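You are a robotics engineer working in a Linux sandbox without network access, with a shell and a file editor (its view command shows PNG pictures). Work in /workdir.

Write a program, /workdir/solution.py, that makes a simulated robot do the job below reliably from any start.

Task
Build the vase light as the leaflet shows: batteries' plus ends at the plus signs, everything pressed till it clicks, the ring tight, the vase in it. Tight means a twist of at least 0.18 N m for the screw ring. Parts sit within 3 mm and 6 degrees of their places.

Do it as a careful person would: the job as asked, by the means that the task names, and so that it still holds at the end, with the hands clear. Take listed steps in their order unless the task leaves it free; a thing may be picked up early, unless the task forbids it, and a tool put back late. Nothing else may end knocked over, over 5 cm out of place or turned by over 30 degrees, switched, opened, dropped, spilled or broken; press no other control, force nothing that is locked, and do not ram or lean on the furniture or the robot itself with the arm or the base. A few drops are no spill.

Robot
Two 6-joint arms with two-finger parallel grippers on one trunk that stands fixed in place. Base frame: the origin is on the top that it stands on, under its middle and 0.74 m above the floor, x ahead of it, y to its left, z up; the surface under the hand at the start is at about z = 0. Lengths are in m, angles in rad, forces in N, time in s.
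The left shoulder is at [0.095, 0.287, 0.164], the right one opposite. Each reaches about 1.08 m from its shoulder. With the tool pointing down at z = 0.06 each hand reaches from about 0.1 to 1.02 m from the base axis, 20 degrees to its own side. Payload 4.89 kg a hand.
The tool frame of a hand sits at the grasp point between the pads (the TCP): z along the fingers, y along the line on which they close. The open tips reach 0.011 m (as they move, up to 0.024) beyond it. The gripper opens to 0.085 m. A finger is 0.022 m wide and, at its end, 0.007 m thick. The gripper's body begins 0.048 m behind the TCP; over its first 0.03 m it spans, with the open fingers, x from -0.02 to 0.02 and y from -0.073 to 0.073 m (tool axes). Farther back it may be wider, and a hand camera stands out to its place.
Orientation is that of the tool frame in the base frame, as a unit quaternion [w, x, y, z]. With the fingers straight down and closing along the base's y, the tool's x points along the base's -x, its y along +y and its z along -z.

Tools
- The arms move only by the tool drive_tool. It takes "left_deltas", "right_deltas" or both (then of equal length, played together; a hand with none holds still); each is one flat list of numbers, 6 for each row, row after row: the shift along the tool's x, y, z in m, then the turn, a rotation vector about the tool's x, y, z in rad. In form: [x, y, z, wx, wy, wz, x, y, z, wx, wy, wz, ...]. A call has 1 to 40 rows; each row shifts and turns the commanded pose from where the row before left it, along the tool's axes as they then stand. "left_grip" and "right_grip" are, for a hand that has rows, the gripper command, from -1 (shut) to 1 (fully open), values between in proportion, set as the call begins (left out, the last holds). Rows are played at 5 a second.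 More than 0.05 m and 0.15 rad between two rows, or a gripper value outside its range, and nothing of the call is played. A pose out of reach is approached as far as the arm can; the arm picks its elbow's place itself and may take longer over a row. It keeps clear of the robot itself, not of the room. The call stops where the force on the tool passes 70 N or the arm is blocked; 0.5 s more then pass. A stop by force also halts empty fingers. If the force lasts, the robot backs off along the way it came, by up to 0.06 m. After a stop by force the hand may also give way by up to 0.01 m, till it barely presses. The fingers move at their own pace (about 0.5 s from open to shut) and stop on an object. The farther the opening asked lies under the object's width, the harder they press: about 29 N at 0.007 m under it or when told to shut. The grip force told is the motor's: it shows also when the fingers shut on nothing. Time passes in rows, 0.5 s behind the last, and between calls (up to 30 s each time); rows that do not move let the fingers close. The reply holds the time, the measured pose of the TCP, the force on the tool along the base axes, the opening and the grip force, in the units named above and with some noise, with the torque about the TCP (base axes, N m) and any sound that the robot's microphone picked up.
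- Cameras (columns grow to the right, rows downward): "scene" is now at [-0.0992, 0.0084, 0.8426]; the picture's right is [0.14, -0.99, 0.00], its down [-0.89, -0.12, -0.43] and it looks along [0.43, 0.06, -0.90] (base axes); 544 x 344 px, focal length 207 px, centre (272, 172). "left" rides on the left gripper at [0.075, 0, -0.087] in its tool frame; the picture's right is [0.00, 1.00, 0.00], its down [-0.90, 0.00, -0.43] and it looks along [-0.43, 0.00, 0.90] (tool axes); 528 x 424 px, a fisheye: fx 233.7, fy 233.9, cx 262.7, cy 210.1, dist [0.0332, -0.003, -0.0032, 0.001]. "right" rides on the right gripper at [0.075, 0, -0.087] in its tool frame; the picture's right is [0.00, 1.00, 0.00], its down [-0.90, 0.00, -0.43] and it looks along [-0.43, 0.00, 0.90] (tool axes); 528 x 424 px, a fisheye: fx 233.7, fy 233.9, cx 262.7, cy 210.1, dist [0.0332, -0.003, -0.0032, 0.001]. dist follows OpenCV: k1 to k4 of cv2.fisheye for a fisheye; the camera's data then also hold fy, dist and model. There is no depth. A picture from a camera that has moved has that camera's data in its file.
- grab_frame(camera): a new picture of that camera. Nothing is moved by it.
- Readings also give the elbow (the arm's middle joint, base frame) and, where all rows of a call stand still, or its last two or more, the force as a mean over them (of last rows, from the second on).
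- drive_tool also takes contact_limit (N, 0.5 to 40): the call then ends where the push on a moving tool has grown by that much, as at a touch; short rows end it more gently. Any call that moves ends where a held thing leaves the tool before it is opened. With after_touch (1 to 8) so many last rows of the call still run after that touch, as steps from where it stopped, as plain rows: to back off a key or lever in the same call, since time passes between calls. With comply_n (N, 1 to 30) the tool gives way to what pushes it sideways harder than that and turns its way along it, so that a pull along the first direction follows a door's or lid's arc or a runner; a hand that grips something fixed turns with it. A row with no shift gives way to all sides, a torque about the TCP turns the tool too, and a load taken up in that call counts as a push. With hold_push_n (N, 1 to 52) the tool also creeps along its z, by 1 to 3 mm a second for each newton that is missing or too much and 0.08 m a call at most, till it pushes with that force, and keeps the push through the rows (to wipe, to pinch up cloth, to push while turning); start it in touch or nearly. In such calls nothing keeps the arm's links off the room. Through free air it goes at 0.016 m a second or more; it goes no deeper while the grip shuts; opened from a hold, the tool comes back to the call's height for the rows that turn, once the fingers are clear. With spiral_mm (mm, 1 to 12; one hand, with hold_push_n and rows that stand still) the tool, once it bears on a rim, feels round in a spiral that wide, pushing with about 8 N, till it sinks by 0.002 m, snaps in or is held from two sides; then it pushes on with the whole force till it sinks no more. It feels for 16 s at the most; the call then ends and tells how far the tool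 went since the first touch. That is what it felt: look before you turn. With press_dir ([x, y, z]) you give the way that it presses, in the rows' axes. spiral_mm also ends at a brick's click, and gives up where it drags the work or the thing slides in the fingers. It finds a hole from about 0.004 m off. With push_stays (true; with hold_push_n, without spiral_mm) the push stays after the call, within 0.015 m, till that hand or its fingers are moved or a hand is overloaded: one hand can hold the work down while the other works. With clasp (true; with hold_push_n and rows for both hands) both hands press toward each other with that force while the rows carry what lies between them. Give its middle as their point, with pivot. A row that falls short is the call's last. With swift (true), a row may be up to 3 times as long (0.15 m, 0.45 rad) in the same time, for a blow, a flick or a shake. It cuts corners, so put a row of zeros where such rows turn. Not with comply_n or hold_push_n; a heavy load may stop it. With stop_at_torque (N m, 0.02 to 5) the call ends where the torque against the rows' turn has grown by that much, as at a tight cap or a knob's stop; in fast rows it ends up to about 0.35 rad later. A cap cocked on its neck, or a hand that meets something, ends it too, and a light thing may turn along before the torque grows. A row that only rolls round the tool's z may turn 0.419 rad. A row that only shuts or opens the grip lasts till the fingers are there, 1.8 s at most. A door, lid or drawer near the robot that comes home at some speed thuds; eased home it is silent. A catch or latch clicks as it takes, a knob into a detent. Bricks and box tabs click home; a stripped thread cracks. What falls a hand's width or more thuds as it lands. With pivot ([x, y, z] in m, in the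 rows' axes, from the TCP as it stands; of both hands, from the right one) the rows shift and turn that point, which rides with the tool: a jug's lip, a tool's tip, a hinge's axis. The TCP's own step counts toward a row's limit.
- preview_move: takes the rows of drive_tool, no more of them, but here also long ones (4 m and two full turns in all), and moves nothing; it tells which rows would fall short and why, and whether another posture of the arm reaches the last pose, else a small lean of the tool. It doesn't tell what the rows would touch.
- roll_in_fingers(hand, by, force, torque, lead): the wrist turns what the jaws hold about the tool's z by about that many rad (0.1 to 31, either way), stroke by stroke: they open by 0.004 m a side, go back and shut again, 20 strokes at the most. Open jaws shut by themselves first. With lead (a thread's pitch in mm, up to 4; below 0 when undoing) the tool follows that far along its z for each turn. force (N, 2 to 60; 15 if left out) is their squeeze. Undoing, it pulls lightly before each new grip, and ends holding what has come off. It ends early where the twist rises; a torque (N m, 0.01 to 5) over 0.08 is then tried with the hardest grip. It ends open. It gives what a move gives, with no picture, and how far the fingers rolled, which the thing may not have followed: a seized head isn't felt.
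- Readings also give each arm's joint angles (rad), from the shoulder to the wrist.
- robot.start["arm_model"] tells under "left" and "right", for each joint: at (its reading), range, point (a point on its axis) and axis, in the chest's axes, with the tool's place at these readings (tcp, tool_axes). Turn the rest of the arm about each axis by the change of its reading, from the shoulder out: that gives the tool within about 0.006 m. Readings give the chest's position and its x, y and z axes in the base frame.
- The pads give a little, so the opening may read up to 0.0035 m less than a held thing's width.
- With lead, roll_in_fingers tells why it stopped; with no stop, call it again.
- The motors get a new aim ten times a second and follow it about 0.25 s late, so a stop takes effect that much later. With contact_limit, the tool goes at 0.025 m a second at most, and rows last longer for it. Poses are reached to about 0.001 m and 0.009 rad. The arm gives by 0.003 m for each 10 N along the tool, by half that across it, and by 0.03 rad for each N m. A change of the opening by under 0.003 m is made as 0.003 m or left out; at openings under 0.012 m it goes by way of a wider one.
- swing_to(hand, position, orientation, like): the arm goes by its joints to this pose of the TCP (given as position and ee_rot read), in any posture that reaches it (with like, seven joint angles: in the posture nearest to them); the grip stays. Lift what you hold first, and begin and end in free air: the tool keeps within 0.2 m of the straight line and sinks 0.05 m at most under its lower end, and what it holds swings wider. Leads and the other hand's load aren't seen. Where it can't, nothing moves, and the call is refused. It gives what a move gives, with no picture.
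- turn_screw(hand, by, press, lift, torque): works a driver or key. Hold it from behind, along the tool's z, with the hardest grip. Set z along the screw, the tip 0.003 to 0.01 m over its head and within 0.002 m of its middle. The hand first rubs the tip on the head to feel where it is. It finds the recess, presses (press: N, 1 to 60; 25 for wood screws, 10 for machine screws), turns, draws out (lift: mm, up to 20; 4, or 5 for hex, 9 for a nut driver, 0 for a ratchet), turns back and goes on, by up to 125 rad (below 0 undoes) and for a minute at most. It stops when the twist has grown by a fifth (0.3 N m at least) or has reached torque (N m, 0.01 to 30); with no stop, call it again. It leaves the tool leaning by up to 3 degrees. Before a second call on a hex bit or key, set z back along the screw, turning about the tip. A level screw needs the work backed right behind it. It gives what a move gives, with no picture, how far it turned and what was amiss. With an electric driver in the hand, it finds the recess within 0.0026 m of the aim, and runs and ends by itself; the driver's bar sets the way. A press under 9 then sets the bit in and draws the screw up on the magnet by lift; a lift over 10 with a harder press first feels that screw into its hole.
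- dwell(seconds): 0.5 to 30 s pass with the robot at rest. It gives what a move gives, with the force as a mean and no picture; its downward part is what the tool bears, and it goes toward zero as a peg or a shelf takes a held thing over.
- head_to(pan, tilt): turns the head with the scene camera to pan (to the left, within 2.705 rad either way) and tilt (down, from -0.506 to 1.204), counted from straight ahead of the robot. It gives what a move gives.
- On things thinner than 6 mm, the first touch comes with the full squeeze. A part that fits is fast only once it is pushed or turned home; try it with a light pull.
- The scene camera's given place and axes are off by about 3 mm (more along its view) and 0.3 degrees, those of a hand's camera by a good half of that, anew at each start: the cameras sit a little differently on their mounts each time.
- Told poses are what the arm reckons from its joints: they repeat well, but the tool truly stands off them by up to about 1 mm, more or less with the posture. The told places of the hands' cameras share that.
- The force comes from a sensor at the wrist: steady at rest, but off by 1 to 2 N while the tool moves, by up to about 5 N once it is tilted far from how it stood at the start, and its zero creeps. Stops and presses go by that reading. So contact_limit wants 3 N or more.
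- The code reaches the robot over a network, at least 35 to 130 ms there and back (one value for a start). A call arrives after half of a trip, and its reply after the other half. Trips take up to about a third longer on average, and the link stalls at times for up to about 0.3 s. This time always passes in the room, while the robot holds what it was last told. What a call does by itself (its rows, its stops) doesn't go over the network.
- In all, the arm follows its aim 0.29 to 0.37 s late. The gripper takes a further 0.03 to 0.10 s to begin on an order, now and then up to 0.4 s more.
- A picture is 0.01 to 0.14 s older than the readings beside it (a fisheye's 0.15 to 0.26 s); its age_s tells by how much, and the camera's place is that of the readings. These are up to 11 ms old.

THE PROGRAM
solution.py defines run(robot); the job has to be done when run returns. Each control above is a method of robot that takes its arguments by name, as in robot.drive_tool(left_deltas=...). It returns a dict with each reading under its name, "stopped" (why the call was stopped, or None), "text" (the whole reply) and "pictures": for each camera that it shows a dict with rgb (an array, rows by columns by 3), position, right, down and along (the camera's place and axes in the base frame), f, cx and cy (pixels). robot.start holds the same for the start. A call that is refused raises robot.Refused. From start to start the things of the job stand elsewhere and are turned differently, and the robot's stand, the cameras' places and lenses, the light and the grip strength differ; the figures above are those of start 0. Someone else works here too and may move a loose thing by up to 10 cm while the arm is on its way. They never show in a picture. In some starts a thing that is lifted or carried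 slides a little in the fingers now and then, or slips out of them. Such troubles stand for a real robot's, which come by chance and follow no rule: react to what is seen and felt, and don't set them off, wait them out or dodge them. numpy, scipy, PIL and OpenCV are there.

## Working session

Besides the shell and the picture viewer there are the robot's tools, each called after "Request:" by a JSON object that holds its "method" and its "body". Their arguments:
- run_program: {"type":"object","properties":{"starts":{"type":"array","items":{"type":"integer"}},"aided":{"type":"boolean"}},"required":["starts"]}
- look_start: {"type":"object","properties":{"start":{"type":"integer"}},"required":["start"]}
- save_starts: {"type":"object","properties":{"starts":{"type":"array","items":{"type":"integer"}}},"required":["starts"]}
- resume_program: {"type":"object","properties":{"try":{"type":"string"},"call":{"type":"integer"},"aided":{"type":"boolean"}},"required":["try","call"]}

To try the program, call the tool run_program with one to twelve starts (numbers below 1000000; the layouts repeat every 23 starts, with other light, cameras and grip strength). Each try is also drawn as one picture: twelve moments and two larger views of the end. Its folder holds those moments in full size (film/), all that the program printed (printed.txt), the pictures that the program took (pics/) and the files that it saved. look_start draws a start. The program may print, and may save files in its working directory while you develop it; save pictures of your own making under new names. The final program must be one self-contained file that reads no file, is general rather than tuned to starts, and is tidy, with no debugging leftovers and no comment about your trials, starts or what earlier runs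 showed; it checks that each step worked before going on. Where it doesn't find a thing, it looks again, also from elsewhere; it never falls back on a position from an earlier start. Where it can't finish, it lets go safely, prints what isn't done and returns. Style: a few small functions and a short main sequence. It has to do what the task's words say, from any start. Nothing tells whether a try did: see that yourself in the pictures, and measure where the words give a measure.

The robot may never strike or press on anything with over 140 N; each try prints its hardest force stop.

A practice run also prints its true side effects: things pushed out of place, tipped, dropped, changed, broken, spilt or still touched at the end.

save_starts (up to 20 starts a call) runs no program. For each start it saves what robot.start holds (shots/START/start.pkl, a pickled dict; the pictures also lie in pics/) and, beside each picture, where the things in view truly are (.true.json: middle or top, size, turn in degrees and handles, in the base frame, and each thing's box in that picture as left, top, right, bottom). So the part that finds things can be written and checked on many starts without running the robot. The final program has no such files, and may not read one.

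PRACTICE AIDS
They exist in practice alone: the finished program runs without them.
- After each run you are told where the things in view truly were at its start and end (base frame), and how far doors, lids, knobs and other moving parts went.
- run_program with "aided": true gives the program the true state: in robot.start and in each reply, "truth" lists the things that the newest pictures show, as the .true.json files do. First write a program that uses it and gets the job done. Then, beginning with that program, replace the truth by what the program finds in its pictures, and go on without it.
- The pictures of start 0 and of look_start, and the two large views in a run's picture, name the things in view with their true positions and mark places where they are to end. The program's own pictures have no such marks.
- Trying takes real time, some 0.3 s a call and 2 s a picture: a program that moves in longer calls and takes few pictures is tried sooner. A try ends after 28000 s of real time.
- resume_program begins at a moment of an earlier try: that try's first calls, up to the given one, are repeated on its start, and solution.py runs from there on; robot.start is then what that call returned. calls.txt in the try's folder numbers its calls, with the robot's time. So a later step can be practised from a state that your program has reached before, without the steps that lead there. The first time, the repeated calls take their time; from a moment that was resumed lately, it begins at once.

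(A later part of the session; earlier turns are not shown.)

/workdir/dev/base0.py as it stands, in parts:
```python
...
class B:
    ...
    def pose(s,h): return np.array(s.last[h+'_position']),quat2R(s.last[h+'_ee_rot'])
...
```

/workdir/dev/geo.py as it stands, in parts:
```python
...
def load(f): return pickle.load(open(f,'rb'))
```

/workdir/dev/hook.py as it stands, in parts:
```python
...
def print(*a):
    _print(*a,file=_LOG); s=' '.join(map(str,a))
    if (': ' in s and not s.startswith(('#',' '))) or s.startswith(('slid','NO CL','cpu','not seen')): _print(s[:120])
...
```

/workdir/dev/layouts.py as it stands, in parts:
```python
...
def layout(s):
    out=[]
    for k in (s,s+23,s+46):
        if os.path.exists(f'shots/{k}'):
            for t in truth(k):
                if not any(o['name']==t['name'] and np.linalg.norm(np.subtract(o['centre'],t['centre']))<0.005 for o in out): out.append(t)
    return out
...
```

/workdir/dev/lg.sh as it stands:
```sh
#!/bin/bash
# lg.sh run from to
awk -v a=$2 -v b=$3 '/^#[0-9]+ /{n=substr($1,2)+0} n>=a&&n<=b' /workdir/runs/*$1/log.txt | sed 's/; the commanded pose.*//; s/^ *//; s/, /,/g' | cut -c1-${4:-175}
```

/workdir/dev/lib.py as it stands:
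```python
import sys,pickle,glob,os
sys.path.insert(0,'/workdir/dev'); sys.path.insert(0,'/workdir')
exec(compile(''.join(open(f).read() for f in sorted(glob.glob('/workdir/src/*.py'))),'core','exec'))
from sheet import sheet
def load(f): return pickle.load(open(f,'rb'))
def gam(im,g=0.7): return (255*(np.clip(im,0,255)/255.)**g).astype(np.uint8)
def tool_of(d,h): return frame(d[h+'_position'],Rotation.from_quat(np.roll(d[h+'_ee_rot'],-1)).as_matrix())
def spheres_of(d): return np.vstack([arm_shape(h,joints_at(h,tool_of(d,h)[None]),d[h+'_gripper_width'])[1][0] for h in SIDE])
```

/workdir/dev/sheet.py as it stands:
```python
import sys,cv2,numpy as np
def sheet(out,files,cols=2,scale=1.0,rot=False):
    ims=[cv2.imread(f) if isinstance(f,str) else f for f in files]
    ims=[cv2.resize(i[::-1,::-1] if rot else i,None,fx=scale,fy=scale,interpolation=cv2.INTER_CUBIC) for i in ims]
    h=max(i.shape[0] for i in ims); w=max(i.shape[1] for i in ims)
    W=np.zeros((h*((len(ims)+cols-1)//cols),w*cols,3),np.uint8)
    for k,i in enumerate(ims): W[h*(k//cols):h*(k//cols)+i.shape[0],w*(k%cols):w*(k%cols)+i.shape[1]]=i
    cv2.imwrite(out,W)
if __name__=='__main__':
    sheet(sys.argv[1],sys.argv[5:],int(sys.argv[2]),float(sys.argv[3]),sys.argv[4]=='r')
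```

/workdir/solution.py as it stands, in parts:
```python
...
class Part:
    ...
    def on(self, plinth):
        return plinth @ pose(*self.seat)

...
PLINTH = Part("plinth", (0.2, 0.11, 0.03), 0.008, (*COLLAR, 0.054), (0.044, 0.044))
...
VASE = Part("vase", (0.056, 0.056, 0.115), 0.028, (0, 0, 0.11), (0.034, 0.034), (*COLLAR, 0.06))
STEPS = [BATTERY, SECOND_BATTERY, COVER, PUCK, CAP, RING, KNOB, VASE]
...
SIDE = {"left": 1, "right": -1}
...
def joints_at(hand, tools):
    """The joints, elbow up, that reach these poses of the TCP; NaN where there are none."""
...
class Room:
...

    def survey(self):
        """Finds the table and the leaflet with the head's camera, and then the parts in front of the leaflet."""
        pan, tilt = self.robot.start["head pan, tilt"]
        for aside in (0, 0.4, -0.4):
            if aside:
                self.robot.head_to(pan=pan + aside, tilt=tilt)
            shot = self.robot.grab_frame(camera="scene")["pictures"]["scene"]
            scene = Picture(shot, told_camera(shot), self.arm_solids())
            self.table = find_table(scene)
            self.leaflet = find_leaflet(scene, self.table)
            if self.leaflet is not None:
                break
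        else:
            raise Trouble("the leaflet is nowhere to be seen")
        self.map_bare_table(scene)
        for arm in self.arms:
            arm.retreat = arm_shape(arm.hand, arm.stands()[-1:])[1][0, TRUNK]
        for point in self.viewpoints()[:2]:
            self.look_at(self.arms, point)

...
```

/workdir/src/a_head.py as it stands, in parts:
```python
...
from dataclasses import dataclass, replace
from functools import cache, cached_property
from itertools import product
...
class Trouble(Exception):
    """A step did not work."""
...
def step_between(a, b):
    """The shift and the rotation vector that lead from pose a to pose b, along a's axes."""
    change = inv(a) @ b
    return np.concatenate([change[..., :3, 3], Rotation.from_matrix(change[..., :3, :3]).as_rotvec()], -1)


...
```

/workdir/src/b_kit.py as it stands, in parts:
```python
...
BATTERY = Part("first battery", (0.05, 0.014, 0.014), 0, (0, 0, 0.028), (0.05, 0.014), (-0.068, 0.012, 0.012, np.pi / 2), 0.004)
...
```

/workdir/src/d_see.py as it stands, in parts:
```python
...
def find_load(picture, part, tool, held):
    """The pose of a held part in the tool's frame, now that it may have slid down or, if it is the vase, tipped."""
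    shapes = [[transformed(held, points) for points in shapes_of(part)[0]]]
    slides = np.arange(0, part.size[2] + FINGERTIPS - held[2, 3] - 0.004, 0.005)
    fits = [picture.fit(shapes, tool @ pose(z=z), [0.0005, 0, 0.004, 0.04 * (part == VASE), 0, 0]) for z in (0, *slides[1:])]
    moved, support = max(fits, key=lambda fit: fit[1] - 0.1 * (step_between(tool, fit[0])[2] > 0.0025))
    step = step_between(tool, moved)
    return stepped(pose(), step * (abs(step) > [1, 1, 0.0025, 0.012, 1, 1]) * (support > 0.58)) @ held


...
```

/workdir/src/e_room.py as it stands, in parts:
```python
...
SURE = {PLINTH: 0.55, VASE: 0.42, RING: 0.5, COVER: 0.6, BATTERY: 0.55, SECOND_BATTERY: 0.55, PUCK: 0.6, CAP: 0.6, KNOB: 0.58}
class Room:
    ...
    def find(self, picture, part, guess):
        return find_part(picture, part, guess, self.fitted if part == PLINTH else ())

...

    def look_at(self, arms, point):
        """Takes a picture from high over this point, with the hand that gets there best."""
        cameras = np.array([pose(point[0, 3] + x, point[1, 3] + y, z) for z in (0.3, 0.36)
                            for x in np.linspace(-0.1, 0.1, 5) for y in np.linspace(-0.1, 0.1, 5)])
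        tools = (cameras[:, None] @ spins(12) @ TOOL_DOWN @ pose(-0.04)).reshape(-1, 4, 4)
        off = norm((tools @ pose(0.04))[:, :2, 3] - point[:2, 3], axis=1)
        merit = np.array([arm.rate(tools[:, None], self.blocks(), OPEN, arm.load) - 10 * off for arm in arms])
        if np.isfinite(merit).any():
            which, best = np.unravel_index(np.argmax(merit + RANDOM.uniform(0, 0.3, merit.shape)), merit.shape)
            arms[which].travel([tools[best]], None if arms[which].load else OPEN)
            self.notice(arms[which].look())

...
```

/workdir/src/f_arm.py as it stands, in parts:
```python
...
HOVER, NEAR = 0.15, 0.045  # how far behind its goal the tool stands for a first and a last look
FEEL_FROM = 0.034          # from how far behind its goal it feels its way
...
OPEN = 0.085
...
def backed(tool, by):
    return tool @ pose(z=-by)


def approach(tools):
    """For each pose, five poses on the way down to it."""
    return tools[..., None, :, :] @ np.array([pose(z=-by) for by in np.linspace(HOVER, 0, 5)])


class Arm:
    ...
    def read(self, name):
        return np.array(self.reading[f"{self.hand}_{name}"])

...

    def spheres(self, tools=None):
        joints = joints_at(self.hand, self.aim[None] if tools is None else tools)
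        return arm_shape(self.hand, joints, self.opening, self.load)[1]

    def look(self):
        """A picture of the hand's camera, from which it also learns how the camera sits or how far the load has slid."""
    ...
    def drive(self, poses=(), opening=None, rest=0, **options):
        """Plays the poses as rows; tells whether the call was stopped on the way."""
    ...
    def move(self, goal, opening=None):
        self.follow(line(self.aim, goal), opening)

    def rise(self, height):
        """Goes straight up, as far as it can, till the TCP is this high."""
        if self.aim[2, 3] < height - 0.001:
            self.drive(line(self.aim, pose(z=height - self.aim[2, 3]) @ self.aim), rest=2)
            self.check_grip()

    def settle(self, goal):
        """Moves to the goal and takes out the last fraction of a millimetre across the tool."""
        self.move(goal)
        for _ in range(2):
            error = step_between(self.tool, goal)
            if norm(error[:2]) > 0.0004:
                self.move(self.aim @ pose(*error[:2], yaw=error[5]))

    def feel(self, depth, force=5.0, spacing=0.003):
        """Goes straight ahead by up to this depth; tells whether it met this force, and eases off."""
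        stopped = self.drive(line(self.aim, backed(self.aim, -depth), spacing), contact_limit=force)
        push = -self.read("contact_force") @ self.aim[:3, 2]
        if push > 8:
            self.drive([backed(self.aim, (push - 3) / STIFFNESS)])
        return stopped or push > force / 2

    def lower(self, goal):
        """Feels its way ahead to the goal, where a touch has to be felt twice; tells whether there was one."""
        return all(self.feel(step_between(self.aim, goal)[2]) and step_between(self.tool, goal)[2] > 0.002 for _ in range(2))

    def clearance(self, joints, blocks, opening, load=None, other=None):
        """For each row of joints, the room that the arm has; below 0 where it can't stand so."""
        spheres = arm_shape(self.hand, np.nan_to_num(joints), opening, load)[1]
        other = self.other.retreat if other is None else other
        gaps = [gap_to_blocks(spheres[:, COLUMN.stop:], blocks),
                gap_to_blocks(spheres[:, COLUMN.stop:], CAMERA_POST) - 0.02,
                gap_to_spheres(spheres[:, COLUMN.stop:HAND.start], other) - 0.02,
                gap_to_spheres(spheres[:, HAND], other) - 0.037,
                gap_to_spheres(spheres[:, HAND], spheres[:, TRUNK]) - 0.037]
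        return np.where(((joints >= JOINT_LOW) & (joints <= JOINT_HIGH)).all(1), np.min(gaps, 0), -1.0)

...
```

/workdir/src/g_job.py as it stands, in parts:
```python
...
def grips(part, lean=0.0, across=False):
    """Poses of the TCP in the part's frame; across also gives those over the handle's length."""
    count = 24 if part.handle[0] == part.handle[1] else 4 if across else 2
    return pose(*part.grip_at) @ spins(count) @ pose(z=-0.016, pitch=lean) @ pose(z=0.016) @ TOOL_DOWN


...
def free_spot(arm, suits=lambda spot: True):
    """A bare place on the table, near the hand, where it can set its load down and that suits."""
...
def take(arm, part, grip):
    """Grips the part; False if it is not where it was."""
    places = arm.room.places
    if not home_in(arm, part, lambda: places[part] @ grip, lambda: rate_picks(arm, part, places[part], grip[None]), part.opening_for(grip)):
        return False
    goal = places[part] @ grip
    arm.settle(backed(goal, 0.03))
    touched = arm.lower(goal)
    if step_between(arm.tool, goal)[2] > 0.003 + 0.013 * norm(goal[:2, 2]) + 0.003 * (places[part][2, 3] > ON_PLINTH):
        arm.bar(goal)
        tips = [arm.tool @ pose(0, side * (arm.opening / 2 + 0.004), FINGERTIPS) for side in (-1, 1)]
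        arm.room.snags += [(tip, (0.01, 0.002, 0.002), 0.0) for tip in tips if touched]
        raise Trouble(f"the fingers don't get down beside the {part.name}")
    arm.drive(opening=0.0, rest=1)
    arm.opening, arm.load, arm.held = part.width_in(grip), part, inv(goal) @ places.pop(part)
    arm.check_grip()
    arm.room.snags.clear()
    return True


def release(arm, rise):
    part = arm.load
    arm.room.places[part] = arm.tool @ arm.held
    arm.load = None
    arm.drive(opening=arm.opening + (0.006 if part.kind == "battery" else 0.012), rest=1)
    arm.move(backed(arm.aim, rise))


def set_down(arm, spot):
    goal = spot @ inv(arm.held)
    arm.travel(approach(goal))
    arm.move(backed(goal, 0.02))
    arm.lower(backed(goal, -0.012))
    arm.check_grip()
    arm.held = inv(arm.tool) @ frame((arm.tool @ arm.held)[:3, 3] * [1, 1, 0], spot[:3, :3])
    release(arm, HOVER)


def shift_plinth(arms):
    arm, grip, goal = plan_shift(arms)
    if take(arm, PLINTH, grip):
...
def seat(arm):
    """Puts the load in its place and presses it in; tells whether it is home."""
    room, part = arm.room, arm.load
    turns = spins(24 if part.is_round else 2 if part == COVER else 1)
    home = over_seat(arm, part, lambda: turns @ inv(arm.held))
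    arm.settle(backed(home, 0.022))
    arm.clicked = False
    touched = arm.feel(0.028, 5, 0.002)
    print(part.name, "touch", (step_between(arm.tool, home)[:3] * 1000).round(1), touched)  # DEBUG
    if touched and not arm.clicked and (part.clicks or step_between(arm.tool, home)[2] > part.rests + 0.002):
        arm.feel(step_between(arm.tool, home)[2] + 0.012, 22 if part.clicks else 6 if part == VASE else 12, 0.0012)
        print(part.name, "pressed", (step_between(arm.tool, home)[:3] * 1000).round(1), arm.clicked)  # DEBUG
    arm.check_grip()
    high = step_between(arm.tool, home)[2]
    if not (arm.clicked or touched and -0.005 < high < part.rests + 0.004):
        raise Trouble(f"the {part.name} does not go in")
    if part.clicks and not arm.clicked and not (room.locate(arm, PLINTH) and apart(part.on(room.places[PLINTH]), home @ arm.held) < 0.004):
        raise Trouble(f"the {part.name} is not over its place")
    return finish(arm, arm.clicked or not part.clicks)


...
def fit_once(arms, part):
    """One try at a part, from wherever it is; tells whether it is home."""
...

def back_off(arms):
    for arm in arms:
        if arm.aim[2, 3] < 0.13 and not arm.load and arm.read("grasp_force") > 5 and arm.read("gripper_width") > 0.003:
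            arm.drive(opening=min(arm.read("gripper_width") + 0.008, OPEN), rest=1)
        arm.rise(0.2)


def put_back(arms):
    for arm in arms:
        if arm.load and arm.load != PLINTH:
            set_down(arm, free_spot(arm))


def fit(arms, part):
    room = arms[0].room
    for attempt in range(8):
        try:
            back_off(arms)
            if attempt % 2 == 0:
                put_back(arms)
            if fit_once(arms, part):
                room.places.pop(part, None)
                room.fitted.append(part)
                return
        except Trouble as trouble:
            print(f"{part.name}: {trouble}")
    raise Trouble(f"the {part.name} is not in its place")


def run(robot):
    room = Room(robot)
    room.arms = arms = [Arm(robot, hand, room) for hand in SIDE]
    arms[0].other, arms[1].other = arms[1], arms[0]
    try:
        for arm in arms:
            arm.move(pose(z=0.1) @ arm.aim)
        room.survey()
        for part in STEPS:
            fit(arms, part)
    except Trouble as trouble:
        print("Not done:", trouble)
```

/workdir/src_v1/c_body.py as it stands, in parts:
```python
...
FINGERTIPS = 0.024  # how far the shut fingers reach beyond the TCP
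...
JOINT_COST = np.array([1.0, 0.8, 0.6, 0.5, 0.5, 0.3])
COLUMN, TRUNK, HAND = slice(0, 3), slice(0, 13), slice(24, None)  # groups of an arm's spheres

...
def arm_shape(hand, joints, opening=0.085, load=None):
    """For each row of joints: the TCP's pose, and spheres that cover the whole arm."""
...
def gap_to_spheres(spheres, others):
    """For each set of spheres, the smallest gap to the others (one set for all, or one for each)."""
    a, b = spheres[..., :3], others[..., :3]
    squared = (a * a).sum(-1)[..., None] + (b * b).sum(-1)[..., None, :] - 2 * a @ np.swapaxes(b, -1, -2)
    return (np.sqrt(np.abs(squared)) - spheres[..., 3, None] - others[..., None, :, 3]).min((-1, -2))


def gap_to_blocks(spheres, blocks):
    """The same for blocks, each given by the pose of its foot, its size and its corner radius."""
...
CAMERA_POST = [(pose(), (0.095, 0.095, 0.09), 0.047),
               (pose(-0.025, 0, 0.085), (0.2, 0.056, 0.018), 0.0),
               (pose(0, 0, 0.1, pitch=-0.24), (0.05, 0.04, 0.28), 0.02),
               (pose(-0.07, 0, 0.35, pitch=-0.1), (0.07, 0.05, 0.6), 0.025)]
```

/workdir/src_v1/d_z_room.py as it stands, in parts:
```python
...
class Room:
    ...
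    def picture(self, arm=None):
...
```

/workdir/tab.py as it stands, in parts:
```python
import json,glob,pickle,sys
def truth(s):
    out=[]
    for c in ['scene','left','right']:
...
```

```bash
cd /workdir && cat > dev/sub.py <<'E'
def sub(f,*pairs):
    s=open('/workdir/src/'+f).read()
    for a,b in pairs:
        assert s.count(a)==1,(f,a,s.count(a)); s=s.replace(a,b)
    open('/workdir/src/'+f,'w').write(s)
E
cd dev && python3 - <<'E'
from sub import sub
s=open('/workdir/src/g_job.py').read()
tail=s[s.index('def back_off(arms):'):]
sub('g_job.py',
('    arm.settle(backed(goal, 0.03))\n','    arm.settle(backed(goal, FEEL_FROM))\n'),
('''    arm.move(backed(goal, 0.02))
    arm.lower(backed(goal, -0.012))
''','''    arm.move(backed(goal, FEEL_FROM))
    arm.lower(backed(goal, -0.012 - arm.slid()))
'''),
('''    arm.settle(backed(home, 0.022))
    arm.clicked = False
    touched = arm.feel(0.028, 5, 0.002)
''','''    arm.settle(backed(home, FEEL_FROM))
    arm.clicked = False
    touched = arm.feel(FEEL_FROM + 0.006 + arm.slid(), 5, 0.002)
'''),
('touched and -0.005 < high < part.rests + 0.004','touched and -0.005 - arm.slid() < high < part.rests + 0.004'),
('''    release(arm, HOVER)
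    return is_home
''','''    release(arm, HOVER)
    if part == VASE and not arm.room.shows_in_seat(arm, part):
        print("The vase went into the ring, but the last picture does not show it there.")
    return is_home
'''),
(tail,'''def back_off(arms):
    for arm in arms:
        if arm.aim[2, 3] < 0.13 and not arm.load and arm.read("grasp_force") > 5 and arm.read("gripper_width") > 0.003:
            arm.drive(opening=min(arm.read("gripper_width") + 0.008, OPEN), rest=1)
        if arm.load == PLINTH:
            release(arm, HOVER)
        arm.rise(0.2)


def put_back(arms):
    for arm in arms:
        if arm.load:
            set_down(arm, free_spot(arm))


def fit(arms, part, tried):
    room = arms[0].room
    back_off(arms)
    if tried % 2 == 0:
        put_back(arms)
    if not fit_once(arms, part):
        raise Trouble("it is not home")
    room.places.pop(part, None)
    room.fitted.append(part)


def let_go(arms, tried):
    """Empties the hands, on a free place if there is one, else on what is under them."""
    back_off(arms)
    for arm in arms:
        if arm.load and tried > 1:
            arm.lower(backed(arm.aim, -arm.aim[2, 3]))
            release(arm, HOVER)
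    put_back(arms)


def works(name, step, tries=8):
    """Repeats a step till it runs without trouble; tells whether it did."""
    for tried in range(tries):
        try:
            step(tried)
            return True
        except Exception as trouble:
            print(f"{name}: {trouble}")
            if not isinstance(trouble, Trouble): import traceback; print(traceback.format_exc())  # DEBUG
    return False


def run(robot):
    room = Room(robot)
    room.arms = arms = [Arm(robot, hand, room) for hand in SIDE]
    arms[0].other, arms[1].other = arms[1], arms[0]
    if not (works("survey", room.survey) and all(works(part.name, partial(fit, arms, part)) for part in STEPS)):
        works("letting go", partial(let_go, arms), 4)
        print("Not in place:", ", ".join(part.name for part in STEPS if part not in room.fitted))
'''))
sub('a_head.py',('from functools import cache, cached_property','from functools import cache, cached_property, partial'))
sub('f_arm.py',('''    def spheres(self, tools=None):
        joints = joints_at(self.hand, self.aim[None] if tools is None else tools)
''','''    def slid(self):
        """How far the load seems to have slid down in the fingers."""
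        return max(self.held[2, 3] - self.load.grip_at[2], 0)

    def spheres(self, tools=None):
        joints = joints_at(self.hand, self.aim[None] if tools is None else tools)
'''))
sub('e_room.py',('''    def look_at(self, arms, point):
''','''    def shows_in_seat(self, arm, part):
        return self.find(arm.look(), part, part.on(self.places[PLINTH]))[0] > SURE[part]

    def look_at(self, arms, point):
'''))
E
cd /workdir; cat > dev/build.sh <<'E'
#!/bin/bash
# build.sh [aided|spy|final]
cd /workdir; cat src/*.py > solution.py
[ "$1" = final ] && sed -i '/# DEBUG$/d' solution.py
[ "$1" != final ] && cat dev/hook.py >> solution.py
python3 -c "import ast;ast.parse(open('solution.py').read())"; wc -l solution.py
E
cat dev/fake.py dev/allfake.sh
```

```text
from lib import *
import lib,time,io,contextlib
from layouts import layout
exec(open('/workdir/dev/aided.py').read(),lib.__dict__)
class Fake:
    class Refused(Exception): pass
    def __init__(s,k):
        s.start=load(f'shots/{k}/start.pkl'); s.truth=[dict(t) for t in layout(k%23)]; s.T={h:tool_of(s.start,h) for h in SIDE}; s.w={h:.085 for h in SIDE}; s.t=0; s.held={}; s.n=0; s.pics=0; s.log=[]
        if not any(t['name']=='dimmer knob' for t in s.truth): s.truth.append(dict(name='dimmer knob',centre=[.45,.35,.009],yaw=0,foot_top_z=[0,.017]))
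    def reply(s,stopped=None,text=''):
        r=dict(stopped=stopped,text=text,t=s.t)
        for h in SIDE:
            r[h+'_position']=s.T[h][:3,3]; r[h+'_ee_rot']=np.roll(Rotation.from_matrix(s.T[h][:3,:3]).as_quat(),1); r[h+'_gripper_width']=s.w[h]; r[h+'_grasp_force']=0; r[h+'_moment']=[0,0,.4]; r[h+'_contact_force']=[0,0,0]
        return r
    def grab_frame(s,camera): s.pics+=1; return dict(pictures={camera:s.start['pictures']['scene']})
    def drive_tool(s,**kw):
        h='left' if 'left_deltas' in kw else 'right'; rows=np.reshape(kw[h+'_deltas'],(-1,6)); assert len(rows)<=40; s.n+=1; s.t+=len(rows)*.2+.6
        assert norm(rows[:,:3],axis=1).max()<=.05 and (norm(rows[:,3:],axis=1).max()<=.15 or (abs(rows[:,3:5]).max()<1e-6 and abs(rows[:,5]).max()<.419)),rows
        if h+'_grip' in kw:
            w=(kw[h+'_grip']+1)*.0425; s.w[h]=w
            if w==0:
                t=min([t for t in s.truth if t['name'].split()[-1] in [p.kind for p in STEPS+[PLINTH]]],key=lambda t:norm(lib.true_pose(t)[:2,3]+(lib.true_pose(t)[:2,:2]@COLLAR if 'plinth' in t['name'] else 0)-s.T[h][:2,3])+(.002 if t['foot_top_z'][0]>.02 and 'ring' not in t['name'] or 'plinth' in t['name'] else 0))
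                p=[p for p in STEPS+[PLINTH] if p.kind==t['name'].split()[-1]][0]; s.w[h]=p.handle[1]; s.held[h]=(t,inv(s.T[h])@lib.true_pose(t),p)
                if p==COVER and abs(s.held[h][1][1,0])>.7: s.w[h]=.03
                if not s.log or s.log[-1]!=h[0]+':'+p.kind[:3]: s.log.append(h[0]+':'+p.kind[:3]+('' if s.T[h][2,2]<-.99 else '/%.1f'%np.arccos(-s.T[h][2,2])))
            else: s.held.pop(h,None)
        stop=None; text='snap'
        for r in rows:
            N=stepped(s.T[h],r)
            if 'contact_limit' in kw and h in s.held:
                t,rel,p=s.held[h]; P=N@rel; pl=[lib.true_pose(t) for t in s.truth if 'plinth' in t['name']][0]
                if P[2,3]<(p.seat[2] if p.seat and apart(P,pl)<.09 else 0)-.0005: stop='force'; text+=" on the row's line"; break
            if 'stop_at_torque' in kw:
                s.ring=getattr(s,'ring',0)+r[5]
                if s.ring>12.55: stop='torque'; break
            s.T[h]=N
        if h in s.held:
            t,rel,p=s.held[h]; P=s.T[h]@rel
            if p==PLINTH: s.log.append('(%.2f,%.0f)'%(apart(P,lib.true_pose(t)),np.degrees(step_between(P,lib.true_pose(t))[5])))
            t['centre']=[*P[:2,3],P[2,3]+.007]; t['foot_top_z']=[P[2,3],0]; t['yaw']=np.degrees(np.arctan2(P[1,0],P[0,0]))-(90 if p.kind=='battery' else 0)
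        return s.reply(stop,text)
lib.Room.is_bare=lambda self,spot,part,margin:(lambda r,l: -.85+r<l[0]<-r and l[1]<-r and gap_to_blocks(np.array([[[*spot[:2,3],.01,r]]]),self.blocks())[0]>0 and min(norm(spot[:2,3]-shoulder_of(h)[:2]) for h in SIDE)>.08+r)(np.hypot(*part.size[:2])/2+margin,(inv(self.table)@spot)[:2,3])
_cs=lib.Room.can_slide
def cs(self,way):
    l=transformed(inv(self.table),TABLE_GRID); self.bare=(l[...,0]<0)&(l[...,0]>-.85)&(l[...,1]<0)
    for h in SIDE: self.bare&=norm(TABLE_GRID[...,:2]-shoulder_of(h)[:2],axis=2)>.09
    return _cs(self,way)
lib.Room.can_slide=cs
for k in (map(int,sys.argv[1:]) if len(sys.argv)>1 else range(23)):
    f=Fake(k); t=time.time(); out=io.StringIO()
    with contextlib.redirect_stdout(out): lib.run(f)
    print(k,'cpu %.0f'%(time.time()-t),'t %.0f'%f.t,'calls',f.n,'pics',f.pics,*f.log,[l for l in out.getvalue().split('\n') if ':' in l],flush=True)
cd /workdir; (timeout 500 python3 dev/fake.py 0 1 2 3 4 5 6 7 8 9 10 > /tmp/f1.txt 2>&1 & timeout 500 python3 dev/fake.py 11 12 13 14 15 16 17 18 19 20 21 22 > /tmp/f2.txt 2>&1; wait); cat /tmp/f1.txt /tmp/f2.txt | sed 's/calls.*pics [0-9]*//; s/(0.00,-*0) //g'| cut -c1-260
```

```bash
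cd /workdir/dev && python3 - <<'E'
from sub import sub
sub('d_see.py',
('''    slides = np.arange(0, part.size[2] + FINGERTIPS - held[2, 3] - 0.004, 0.005)
    fits = [picture.fit(shapes, tool @ pose(z=z), [0.0005, 0, 0.004, 0.04 * (part == VASE), 0, 0]) for z in (0, *slides[1:])]
    moved, support = max(fits, key=lambda fit: fit[1] - 0.1 * (step_between(tool, fit[0])[2] > 0.0025))
''','''    slides = np.arange(part.grip_at[2], part.size[2] + FINGERTIPS - 0.004, 0.005) - held[2, 3]
    fits = [picture.fit(shapes, tool @ pose(z=z), [0.0005, 0, 0.004, 0.04 * (part == VASE), 0, 0]) for z in slides]
    moved, support = max(fits, key=lambda fit: fit[1] - 0.1 * (abs(step_between(tool, fit[0])[2]) > 0.0025))
'''))
E
cat aided.py; cd ..; export OMP_NUM_THREADS=1 OPENBLAS_NUM_THREADS=1; sed -i 's/def survey(self):/def survey(self,tried):/' dev/aided.py; echo "Room.shows_in_seat=lambda *a:True" >> dev/aided.py; time bash dev/allfake.sh
```

```text
# ---- offline only: the eyes are fed with the truth
def true_pose(t):
    k=t['name'].split()[-1]; yaw=np.radians(t['yaw'])+(np.pi/2 if k=='battery' else 0)
    P=pose(*t['centre'][:2],t['centre'][2]-0.007 if k=='battery' else max(0,t['foot_top_z'][0]),yaw)
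    if k=='battery' and abs(P[2,3]-IN_HOLDER)<.001: P[2,3]=IN_HOLDER
    return P
def _notice(self,picture,wanted=None):
    seen=[]
    for t in self.robot.truth:
        P=true_pose(t); k=t['name'].split()[-1]
        if 'holder' in t['name'] or t['name'].startswith(('corner','dome')): continue
        parts=[p for p in STEPS+[PLINTH] if p.kind==k and p not in self.fitted and p not in seen and not any(a.load==p for a in self.arms)]
        if k=='battery':
            if P[2,3]>0.0105: continue
            parts.sort(key=lambda p: apart(self.places[p],P) if p in self.places else 0.03)
        if parts and P[2,3]<0.02: self.places[parts[0]]=P; seen.append(parts[0])
    return seen
Room.notice=_notice; Arm.look=lambda self: self.robot.grab_frame(camera=self.hand)
0 cpu 2 t 286  l:bat l:cov l:puc l:cap l:rin r:kno r:vas []
1 cpu 1 t 11  ['first battery: no hand gets at the first battery', 'first battery: no hand gets at the first battery', 'first battery: no hand gets at the first battery', 'first battery: no hand gets at the first battery', 'first battery: no hand gets at the f
2 cpu 14 t 335  r:bat r:cov r:puc l:cap/0.5 l:cap l:rin l:kno l:vas []
3 cpu 2 t 301  l:bat l:cov/0.2 l:cov l:puc l:cap l:rin l:kno l:vas []
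4 cpu 4 t 305  r:bat l:cov/0.5 r:cov r:puc r:cap r:rin r:kno r:vas []
5 cpu 5 t 364  r:pli (0.03,12) l:bat l:cov/0.2 l:cov r:puc r:cap r:rin/0.2 r:rin l:kno/0.2 l:kno l:vas []
6 cpu 43 t 390  r:pli (0.07,23) l:bat l:cov/0.4 l:cov r:puc r:cap/0.4 r:cap r:rin l:kno r:kno r:vas []
7 cpu 21 t 357  r:pli (0.06,41) l:bat l:cov r:puc r:cap r:rin/0.2 r:rin l:kno r:kno r:vas []
8 cpu 9 t 301  l:bat l:cov l:puc l:cap l:rin r:kno r:vas []
9 cpu 8 t 363  l:bat l:cov r:puc l:puc l:cap r:rin l:rin l:kno l:vas []
10 cpu 13 t 384  l:bat l:cov l:puc r:cap/0.2 r:cap r:rin/0.2 r:rin l:kno/0.2 l:kno l:vas []
11 cpu 6 t 352  r:bat r:cov/0.4 l:cov l:puc l:cap l:rin/0.2 l:rin l:kno l:vas []
12 cpu 10 t 269  l:bat/0.2 ['first battery: the first battery is not in the fingers', 'first battery: the first battery is nowhere to be seen', 'first battery: the first battery is nowhere to be seen', 'first battery: the first battery is nowhere to be seen', 
13 cpu 2 t 272  l:bat l:cov r:puc r:cap r:rin l:kno r:vas []
14 cpu 11 t 306  l:bat r:cov r:puc/0.2 r:puc r:cap r:rin l:kno l:vas []
15 cpu 2 t 304  l:bat l:cov r:puc l:cap r:rin l:kno l:vas []
16 cpu 2 t 295  l:bat l:cov l:puc l:cap/0.2 l:cap r:rin r:kno r:vas []
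17 cpu 30 t 366  l:bat r:pli (0.01,10) l:bat l:cov r:puc/0.2 r:puc r:cap r:rin l:kno r:kno l:vas []
18 cpu 17 t 333  r:pli (0.04,28) l:bat l:cov r:puc r:cap r:rin l:kno r:kno r:vas []
19 cpu 7 t 313  l:bat r:cov r:puc r:cap l:rin r:kno r:vas []
20 cpu 16 t 376  r:pli (0.11,22) l:bat l:cov l:puc l:cap r:rin/0.2 r:rin l:kno r:kno l:vas []
21 cpu 28 t 385  l:pli (0.01,-3) l:bat l:cov r:puc l:puc l:cap r:rin/0.2 l:rin l:kno l:vas []
22 cpu 11 t 361  l:bat l:cov/0.4 r:cov r:puc r:cap r:pli (0.01,4) l:rin l:kno l:vas ['battery cover: the right arm finds no free way', 'battery cover: the right arm finds no free way']
real	2m22.020s
user	4m7.513s
sys	0m1.004s
```

```bash
cd /workdir; cat > dev/t.py <<'E'
from lib import *
from layouts import layout
np.set_printoptions(precision=3,suppress=True,linewidth=170)
for k in (1,12):
    print(k,[(t['name'][-8:],t['centre'][:2],t['yaw']) for t in layout(k)])
E
python3 dev/t.py; sed -n '/def rate_picks/,/^def rate_seats/p' src/g_job.py
```

```text
1 [('t plinth', [0.231, -0.169], -40.0), ('user cap', [0.407, -0.24], -170.0), ('bud vase', [0.471, -0.402], -171.0), ('battery', [0.047, 0.104], -54.0), ('battery', [0.073, 0.069], -54.0), ('ry cover', [0.044, -0.232], -5.0), ('amp puck', [0.379, -0.161], -82.0), ('rew ring', [0.277, -0.471], -165.0), ('mer knob', [0.189, 0.034], 0.0), ('leaflet', [0.505, 0.012], -37.0), ('ner post', [0.601, -0.552], -45.0), ('dome nut', [0.543, -0.602], -45.0), ('ner post', [0.636, -0.587], -45.0), ('dome nut', [0.582, -0.641], -45.0), ('ner post', [0.672, -0.622], -45.0), ('t holder', [0.654, -0.605], -45.0)]
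12 [('t plinth', [0.23, -0.274], -4.0), ('user cap', [0.287, -0.483], 149.0), ('bud vase', [0.411, -0.393], 126.0), ('battery', [0.069, 0.192], -37.0), ('battery', [0.104, 0.165], -37.0), ('ry cover', [0.163, -0.047], -120.0), ('amp puck', [0.452, -0.241], 20.0), ('rew ring', [0.441, -0.484], 127.0), ('mer knob', [0.082, -0.173], -163.0), ('leaflet', [0.538, -0.012], -38.0), ('dome nut', [0.543, -0.603], -45.0), ('dome nut', [0.582, -0.641], -45.0), ('dome nut', [0.621, -0.68], -45.0), ('ner post', [0.601, -0.552], -45.0), ('ner post', [0.636, -0.587], -45.0), ('dome nut', [0.66, -0.719], -45.0), ('ner post', [0.672, -0.622], -45.0)]
def rate_picks(arm, part, place, tools):
    blocks = arm.room.blocks(without=[part, PLINTH] if place[2, 3] > ON_PLINTH else [part])
    return arm.rate(approach(place @ tools), blocks, max(part.opening_for(tool) for tool in tools))


def rate_seats(arm, part, plinth, tools):
```

```bash
cd /workdir/dev && python3 - <<'E'
from sub import sub
sub('c_body.py',('COLUMN, TRUNK, HAND = slice(0, 3), slice(0, 13), slice(24, None)','COLUMN, TRUNK, LINKS, HAND = slice(0, 3), slice(0, 13), slice(3, 31), slice(24, None)'))
sub('f_arm.py',('gap_to_blocks(spheres[:, COLUMN.stop:], CAMERA_POST) - 0.02','gap_to_blocks(spheres[:, LINKS], CAMERA_POST) - 0.02'))
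E
cd ..; export OMP_NUM_THREADS=1 OPENBLAS_NUM_THREADS=1; time bash dev/allfake.sh | cut -c1-200
```

```text
0 cpu 2 t 286  l:bat l:cov l:puc l:cap l:rin r:kno r:vas []
1 cpu 2 t 304  l:bat l:cov l:puc l:cap l:rin/0.2 l:rin l:kno r:vas []
2 cpu 31 t 339  r:bat r:cov r:puc l:cap/0.5 l:cap l:rin l:kno l:vas []
3 cpu 2 t 305  l:bat l:cov/0.2 l:cov l:puc l:cap l:rin l:kno l:vas []
4 cpu 4 t 305  r:bat l:cov/0.5 r:cov r:puc r:cap r:rin r:kno r:vas []
5 cpu 4 t 343  r:pli (0.02,21) l:bat l:cov/0.2 l:cov r:puc r:cap r:rin l:kno/0.2 l:kno l:vas []
6 cpu 44 t 389  r:pli (0.07,20) l:bat l:cov/0.4 l:cov r:puc r:cap/0.4 r:cap r:rin l:kno r:kno r:vas []
7 cpu 21 t 330  r:pli (0.07,48) l:bat l:cov r:puc r:cap r:rin l:kno r:kno r:vas []
8 cpu 7 t 306  r:bat r:cov l:puc l:cap l:rin r:kno r:vas []
9 cpu 7 t 359  l:bat l:cov r:puc l:puc l:cap r:rin l:rin l:kno l:vas []
10 cpu 13 t 386  l:bat l:cov l:puc r:cap/0.2 r:cap r:rin/0.2 r:rin l:kno/0.2 l:kno l:vas []
11 cpu 6 t 352  r:bat r:cov/0.4 l:cov l:puc l:cap l:rin/0.2 l:rin l:kno l:vas []
12 cpu 10 t 261  l:bat/0.2 ['first battery: the first battery is not in the fingers', 'first battery: the first battery is nowhere to be seen', 'first battery: the first battery is nowhere to be seen'
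13 cpu 2 t 275  l:bat l:cov r:puc r:cap r:rin l:kno r:vas []
14 cpu 11 t 291  l:bat r:cov r:puc r:cap r:rin l:kno l:vas []
15 cpu 2 t 301  l:bat l:cov r:puc l:cap r:rin l:kno l:vas []
16 cpu 11 t 312  l:bat l:cov l:puc l:cap/0.2 r:cap r:rin r:kno r:vas []
17 cpu 30 t 323  l:bat l:pli (0.01,9) l:bat l:cov l:puc l:cap r:rin l:kno r:kno r:vas []
18 cpu 17 t 331  r:pli (0.04,22) l:bat l:cov r:puc r:cap r:rin l:kno r:kno r:vas []
19 cpu 8 t 329  l:bat r:cov r:puc r:cap l:rin r:kno r:vas []
20 cpu 3 t 321  r:pli (0.01,9) l:bat l:cov l:puc l:cap r:rin/0.2 r:rin l:kno l:vas []
21 cpu 34 t 390  l:pli (0.01,-11) l:bat l:cov r:puc l:puc l:cap r:rin/0.2 l:rin l:kno l:vas []
22 cpu 5 t 295  l:bat r:cov r:puc r:cap l:rin l:kno l:vas []
real	2m18.956s
user	4m19.296s
sys	0m0.810s
```

```bash
cd /workdir; cat > dev/t.py <<'E'
from lib import *
np.set_printoptions(precision=3,suppress=True,linewidth=170)
for place in (pose(.069,.192,.008,np.radians(-37+90)),pose(.104,.165,.008,np.radians(-37+90))):
  for h in SIDE:
    for g in grips(BATTERY):
        J=joints_at(h,approach(place@g)); S=arm_shape(h,np.nan_to_num(J),.027)[1]
        G=np.array([gap_to_blocks(S[:,i:i+1],CAMERA_POST) for i in range(S.shape[1])])
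        o='left' if h=='right' else 'right'
        print(h,J[-1],'post links',G[3:31].min().round(3),'grip',G[31:].min().round(3),'own',gap_to_spheres(S[:,HAND],S[:,TRUNK]).min().round(3))
E
python3 dev/t.py
```

```text
left [-0.904 -0.531  2.802  0.     0.     1.829] post links 0.157 grip 0.07 own 0.036
left [-0.904 -0.531  2.802  0.     0.    -1.313] post links 0.157 grip 0.113 own 0.036
right [ 1.335  0.499  1.795  0.     0.    -0.41 ] post links 0.063 grip 0.07 own 0.287
right [1.335 0.499 1.795 0.    0.    2.731] post links 0.063 grip 0.113 own 0.287
left [-0.856 -0.357  2.739  0.     0.     1.781] post links 0.153 grip 0.056 own 0.058
left [-0.856 -0.357  2.739  0.     0.    -1.361] post links 0.153 grip 0.095 own 0.058
right [ 1.265  0.452  1.873  0.     0.    -0.34 ] post links 0.067 grip 0.056 own 0.279
right [1.265 0.452 1.873 0.    0.    2.801] post links 0.067 grip 0.095 own 0.279
```

```bash
cd /workdir; sed -e 's/^for k in (map.*/_ag=lib.any_grip\ndef ag(arms,part,place):\n    print(part.name,place[:3,3],[rate_picks(a,part,place,grips(part,0,True)) for a in arms],file=sys.stderr)\n    a=arms[1]; J=joints_at("right",approach(place@grips(part))[0]); S=arm_shape("right",J,.027)[1]; print([gap_to_blocks(S[:,3:],[b]).min().round(3) for b in a.room.blocks(without=[part])],gap_to_spheres(S[:,3:],arms[0].retreat).min(),file=sys.stderr)\n    return _ag(arms,part,place)\nlib.any_grip=ag\n&/' dev/fake.py > dev/fake2.py; python3 dev/fake2.py 12 2>&1 | head -4 | cut -c1-700
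```

```text
first battery [0.069 0.192 0.008] [array([-inf, -inf, -inf, -inf]), array([-inf, -inf, -inf, -inf])]
[np.float64(0.07), np.float64(0.081), np.float64(0.063), np.float64(0.075), np.float64(0.161), np.float64(0.294), np.float64(0.479), np.float64(0.139), np.float64(0.244), np.float64(0.315), np.float64(0.01), np.float64(0.161), np.float64(0.408), np.float64(0.369), np.float64(0.217)] -0.03870857659114102
12 cpu 9 t 267 calls 88 pics 68 l:bat/0.2 ['first battery: the first battery is not in the fingers', 'first battery: the first battery is nowhere to be seen', 'first battery: the first battery is nowhere to be seen', 'first battery: the first battery is nowhere to be seen', 'first battery: the first battery is nowhere to be seen', 'first battery: the first battery is nowhere to be seen', 'first battery: the first battery is nowhere to be seen', 'first battery: the first battery is nowhere to be seen', 'Not in place: first battery, second battery, battery cover, lamp puck, diffuser cap, screw ring, dimmer knob, vase']
```

```bash
cd /workdir; sed -i 's/^    return _ag(arms,part,place)/    print(arms[0].stands().round(2)[:,:3].tolist(),joints_at("left",arms[0].aim),arms[0].room.table[:2],arms[0].retreat[-1],file=sys.stderr)\n&/' dev/fake2.py; python3 dev/fake2.py 12 2>&1 | head -6 | tail -4| cut -c1-1500
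```

```text
[np.float64(0.07), np.float64(0.081), np.float64(0.063), np.float64(0.075), np.float64(0.161), np.float64(0.294), np.float64(0.479), np.float64(0.139), np.float64(0.244), np.float64(0.315), np.float64(0.01), np.float64(0.161), np.float64(0.408), np.float64(0.369), np.float64(0.217)] -0.03870857659114102
[[-0.8, -0.1, 1.7], [-0.8, -0.5, 1.9], [-0.8, 0.2, 1.3], [-0.8, -0.15, 2.0], [-0.8, 0.2, 1.65], [-0.6, -0.1, 1.7], [-0.6, -0.5, 1.9], [-0.6, 0.2, 1.3], [-0.6, -0.15, 2.0], [-0.6, 0.2, 1.65], [-0.4, -0.5, 1.9], [-0.2, -0.5, 1.9]] [-1.27450057 -0.11334543  1.64401082  0.          0.          1.79809935] [[ 0.70710678 -0.70710678  0.          0.13      ]
 [ 0.70710678  0.70710678  0.          0.61      ]] [-0.16711067  0.32523085  0.53697259  0.054     ]
12 cpu 9 t 267 calls 88 pics 68 l:bat/0.2 ['first battery: the first battery is not in the fingers', 'first battery: the first battery is nowhere to be seen', 'first battery: the first battery is nowhere to be seen', 'first battery: the first battery is nowhere to be seen', 'first battery: the first battery is nowhere to be seen', 'first battery: the first battery is nowhere to be seen', 'first battery: the first battery is nowhere to be seen', 'first battery: the first battery is nowhere to be seen', 'Not in place: first battery, second battery, battery cover, lamp puck, diffuser cap, screw ring, dimmer knob, vase']
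```

```bash
cd /workdir; bash dev/lg.sh 023_start242 8 45 150 | grep -E "take<|set_down|release|seen"| head -30
```

```text
seen bat(0.1 0.9 -0.2d) bat(-0.5 0.2 -0.0d)
seen bat(0.5 0.7 -0.2d) bat(0.1 -0.1 -0.1d)
#17 t26 l take<fetch n1 [0.1064,0.1631,0.0364] F [0.8,0.9,0.3] w 0.0502 28.1
#19 t30 l travel<set_down<fetch n5 [0.2234,0.0939,0.1749] F [0.9,0.7,0.1] w 0.0502 27.3
#20 t32 l move<set_down<fetch n6 [0.2059,0.1132,0.0477] F [0.8,0.5,0.4] w 0.0502 27.6
#21 t34 l feel<lower<set_down n11 [0.2035,0.1167,0.0282] F [1.3,0.3,1.7] w 0.0502 27.2 stopped in row 9 (left hand): the force on the tool changed by 
#22 t35 l feel<lower<set_down n5 [0.2036,0.1167,0.0282] F [1.4,0.5,1.7] w 0.0502 27.9 stopped in row 3 (left hand): the force on the tool changed by a
#23 t37 l release<set_down<fetch n1 [0.2036,0.1167,0.0282] F [1.0,0.8,0.9] w 0.0559 0.1
#24 t39 l move<release<set_down n6 [0.2234,0.0942,0.1753] F [1.0,0.8,0.2] w 0.0559 0.0
seen bat(-0.1 1.1 -0.0d) bat(-0.2 0.3 0.1d)
seen bat(-0.1 0.7 -0.2d)
#34 t54 l take<fetch n1 [0.2014,0.1186,0.0285] F [0.3,0.2,0.3] w 0.0141 28.3
seen pli(-0.5 -0.1 -0.2d) kno(-0.6 0.5)
seen pli(-0.5 0.0 -0.3d) kno(-0.7 0.6)
```

```bash
cd /workdir; sed -i "s/if p==COVER and abs(s.held\[h\]\[1\]\[1,0\])>.7: s.w\[h\]=.03/if abs(s.held[h][1][1,0])>.7: s.w[h]=p.handle[0]/" dev/fake.py; python3 dev/fake.py 12 | cut -c1-300; bash dev/build.sh spy
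```

```text
12 cpu 2 t 354 calls 175 pics 41 l:bat/0.2 l:bat l:cov l:puc l:cap/0.2 r:cap r:rin l:kno r:vas []
1376 solution.py
```

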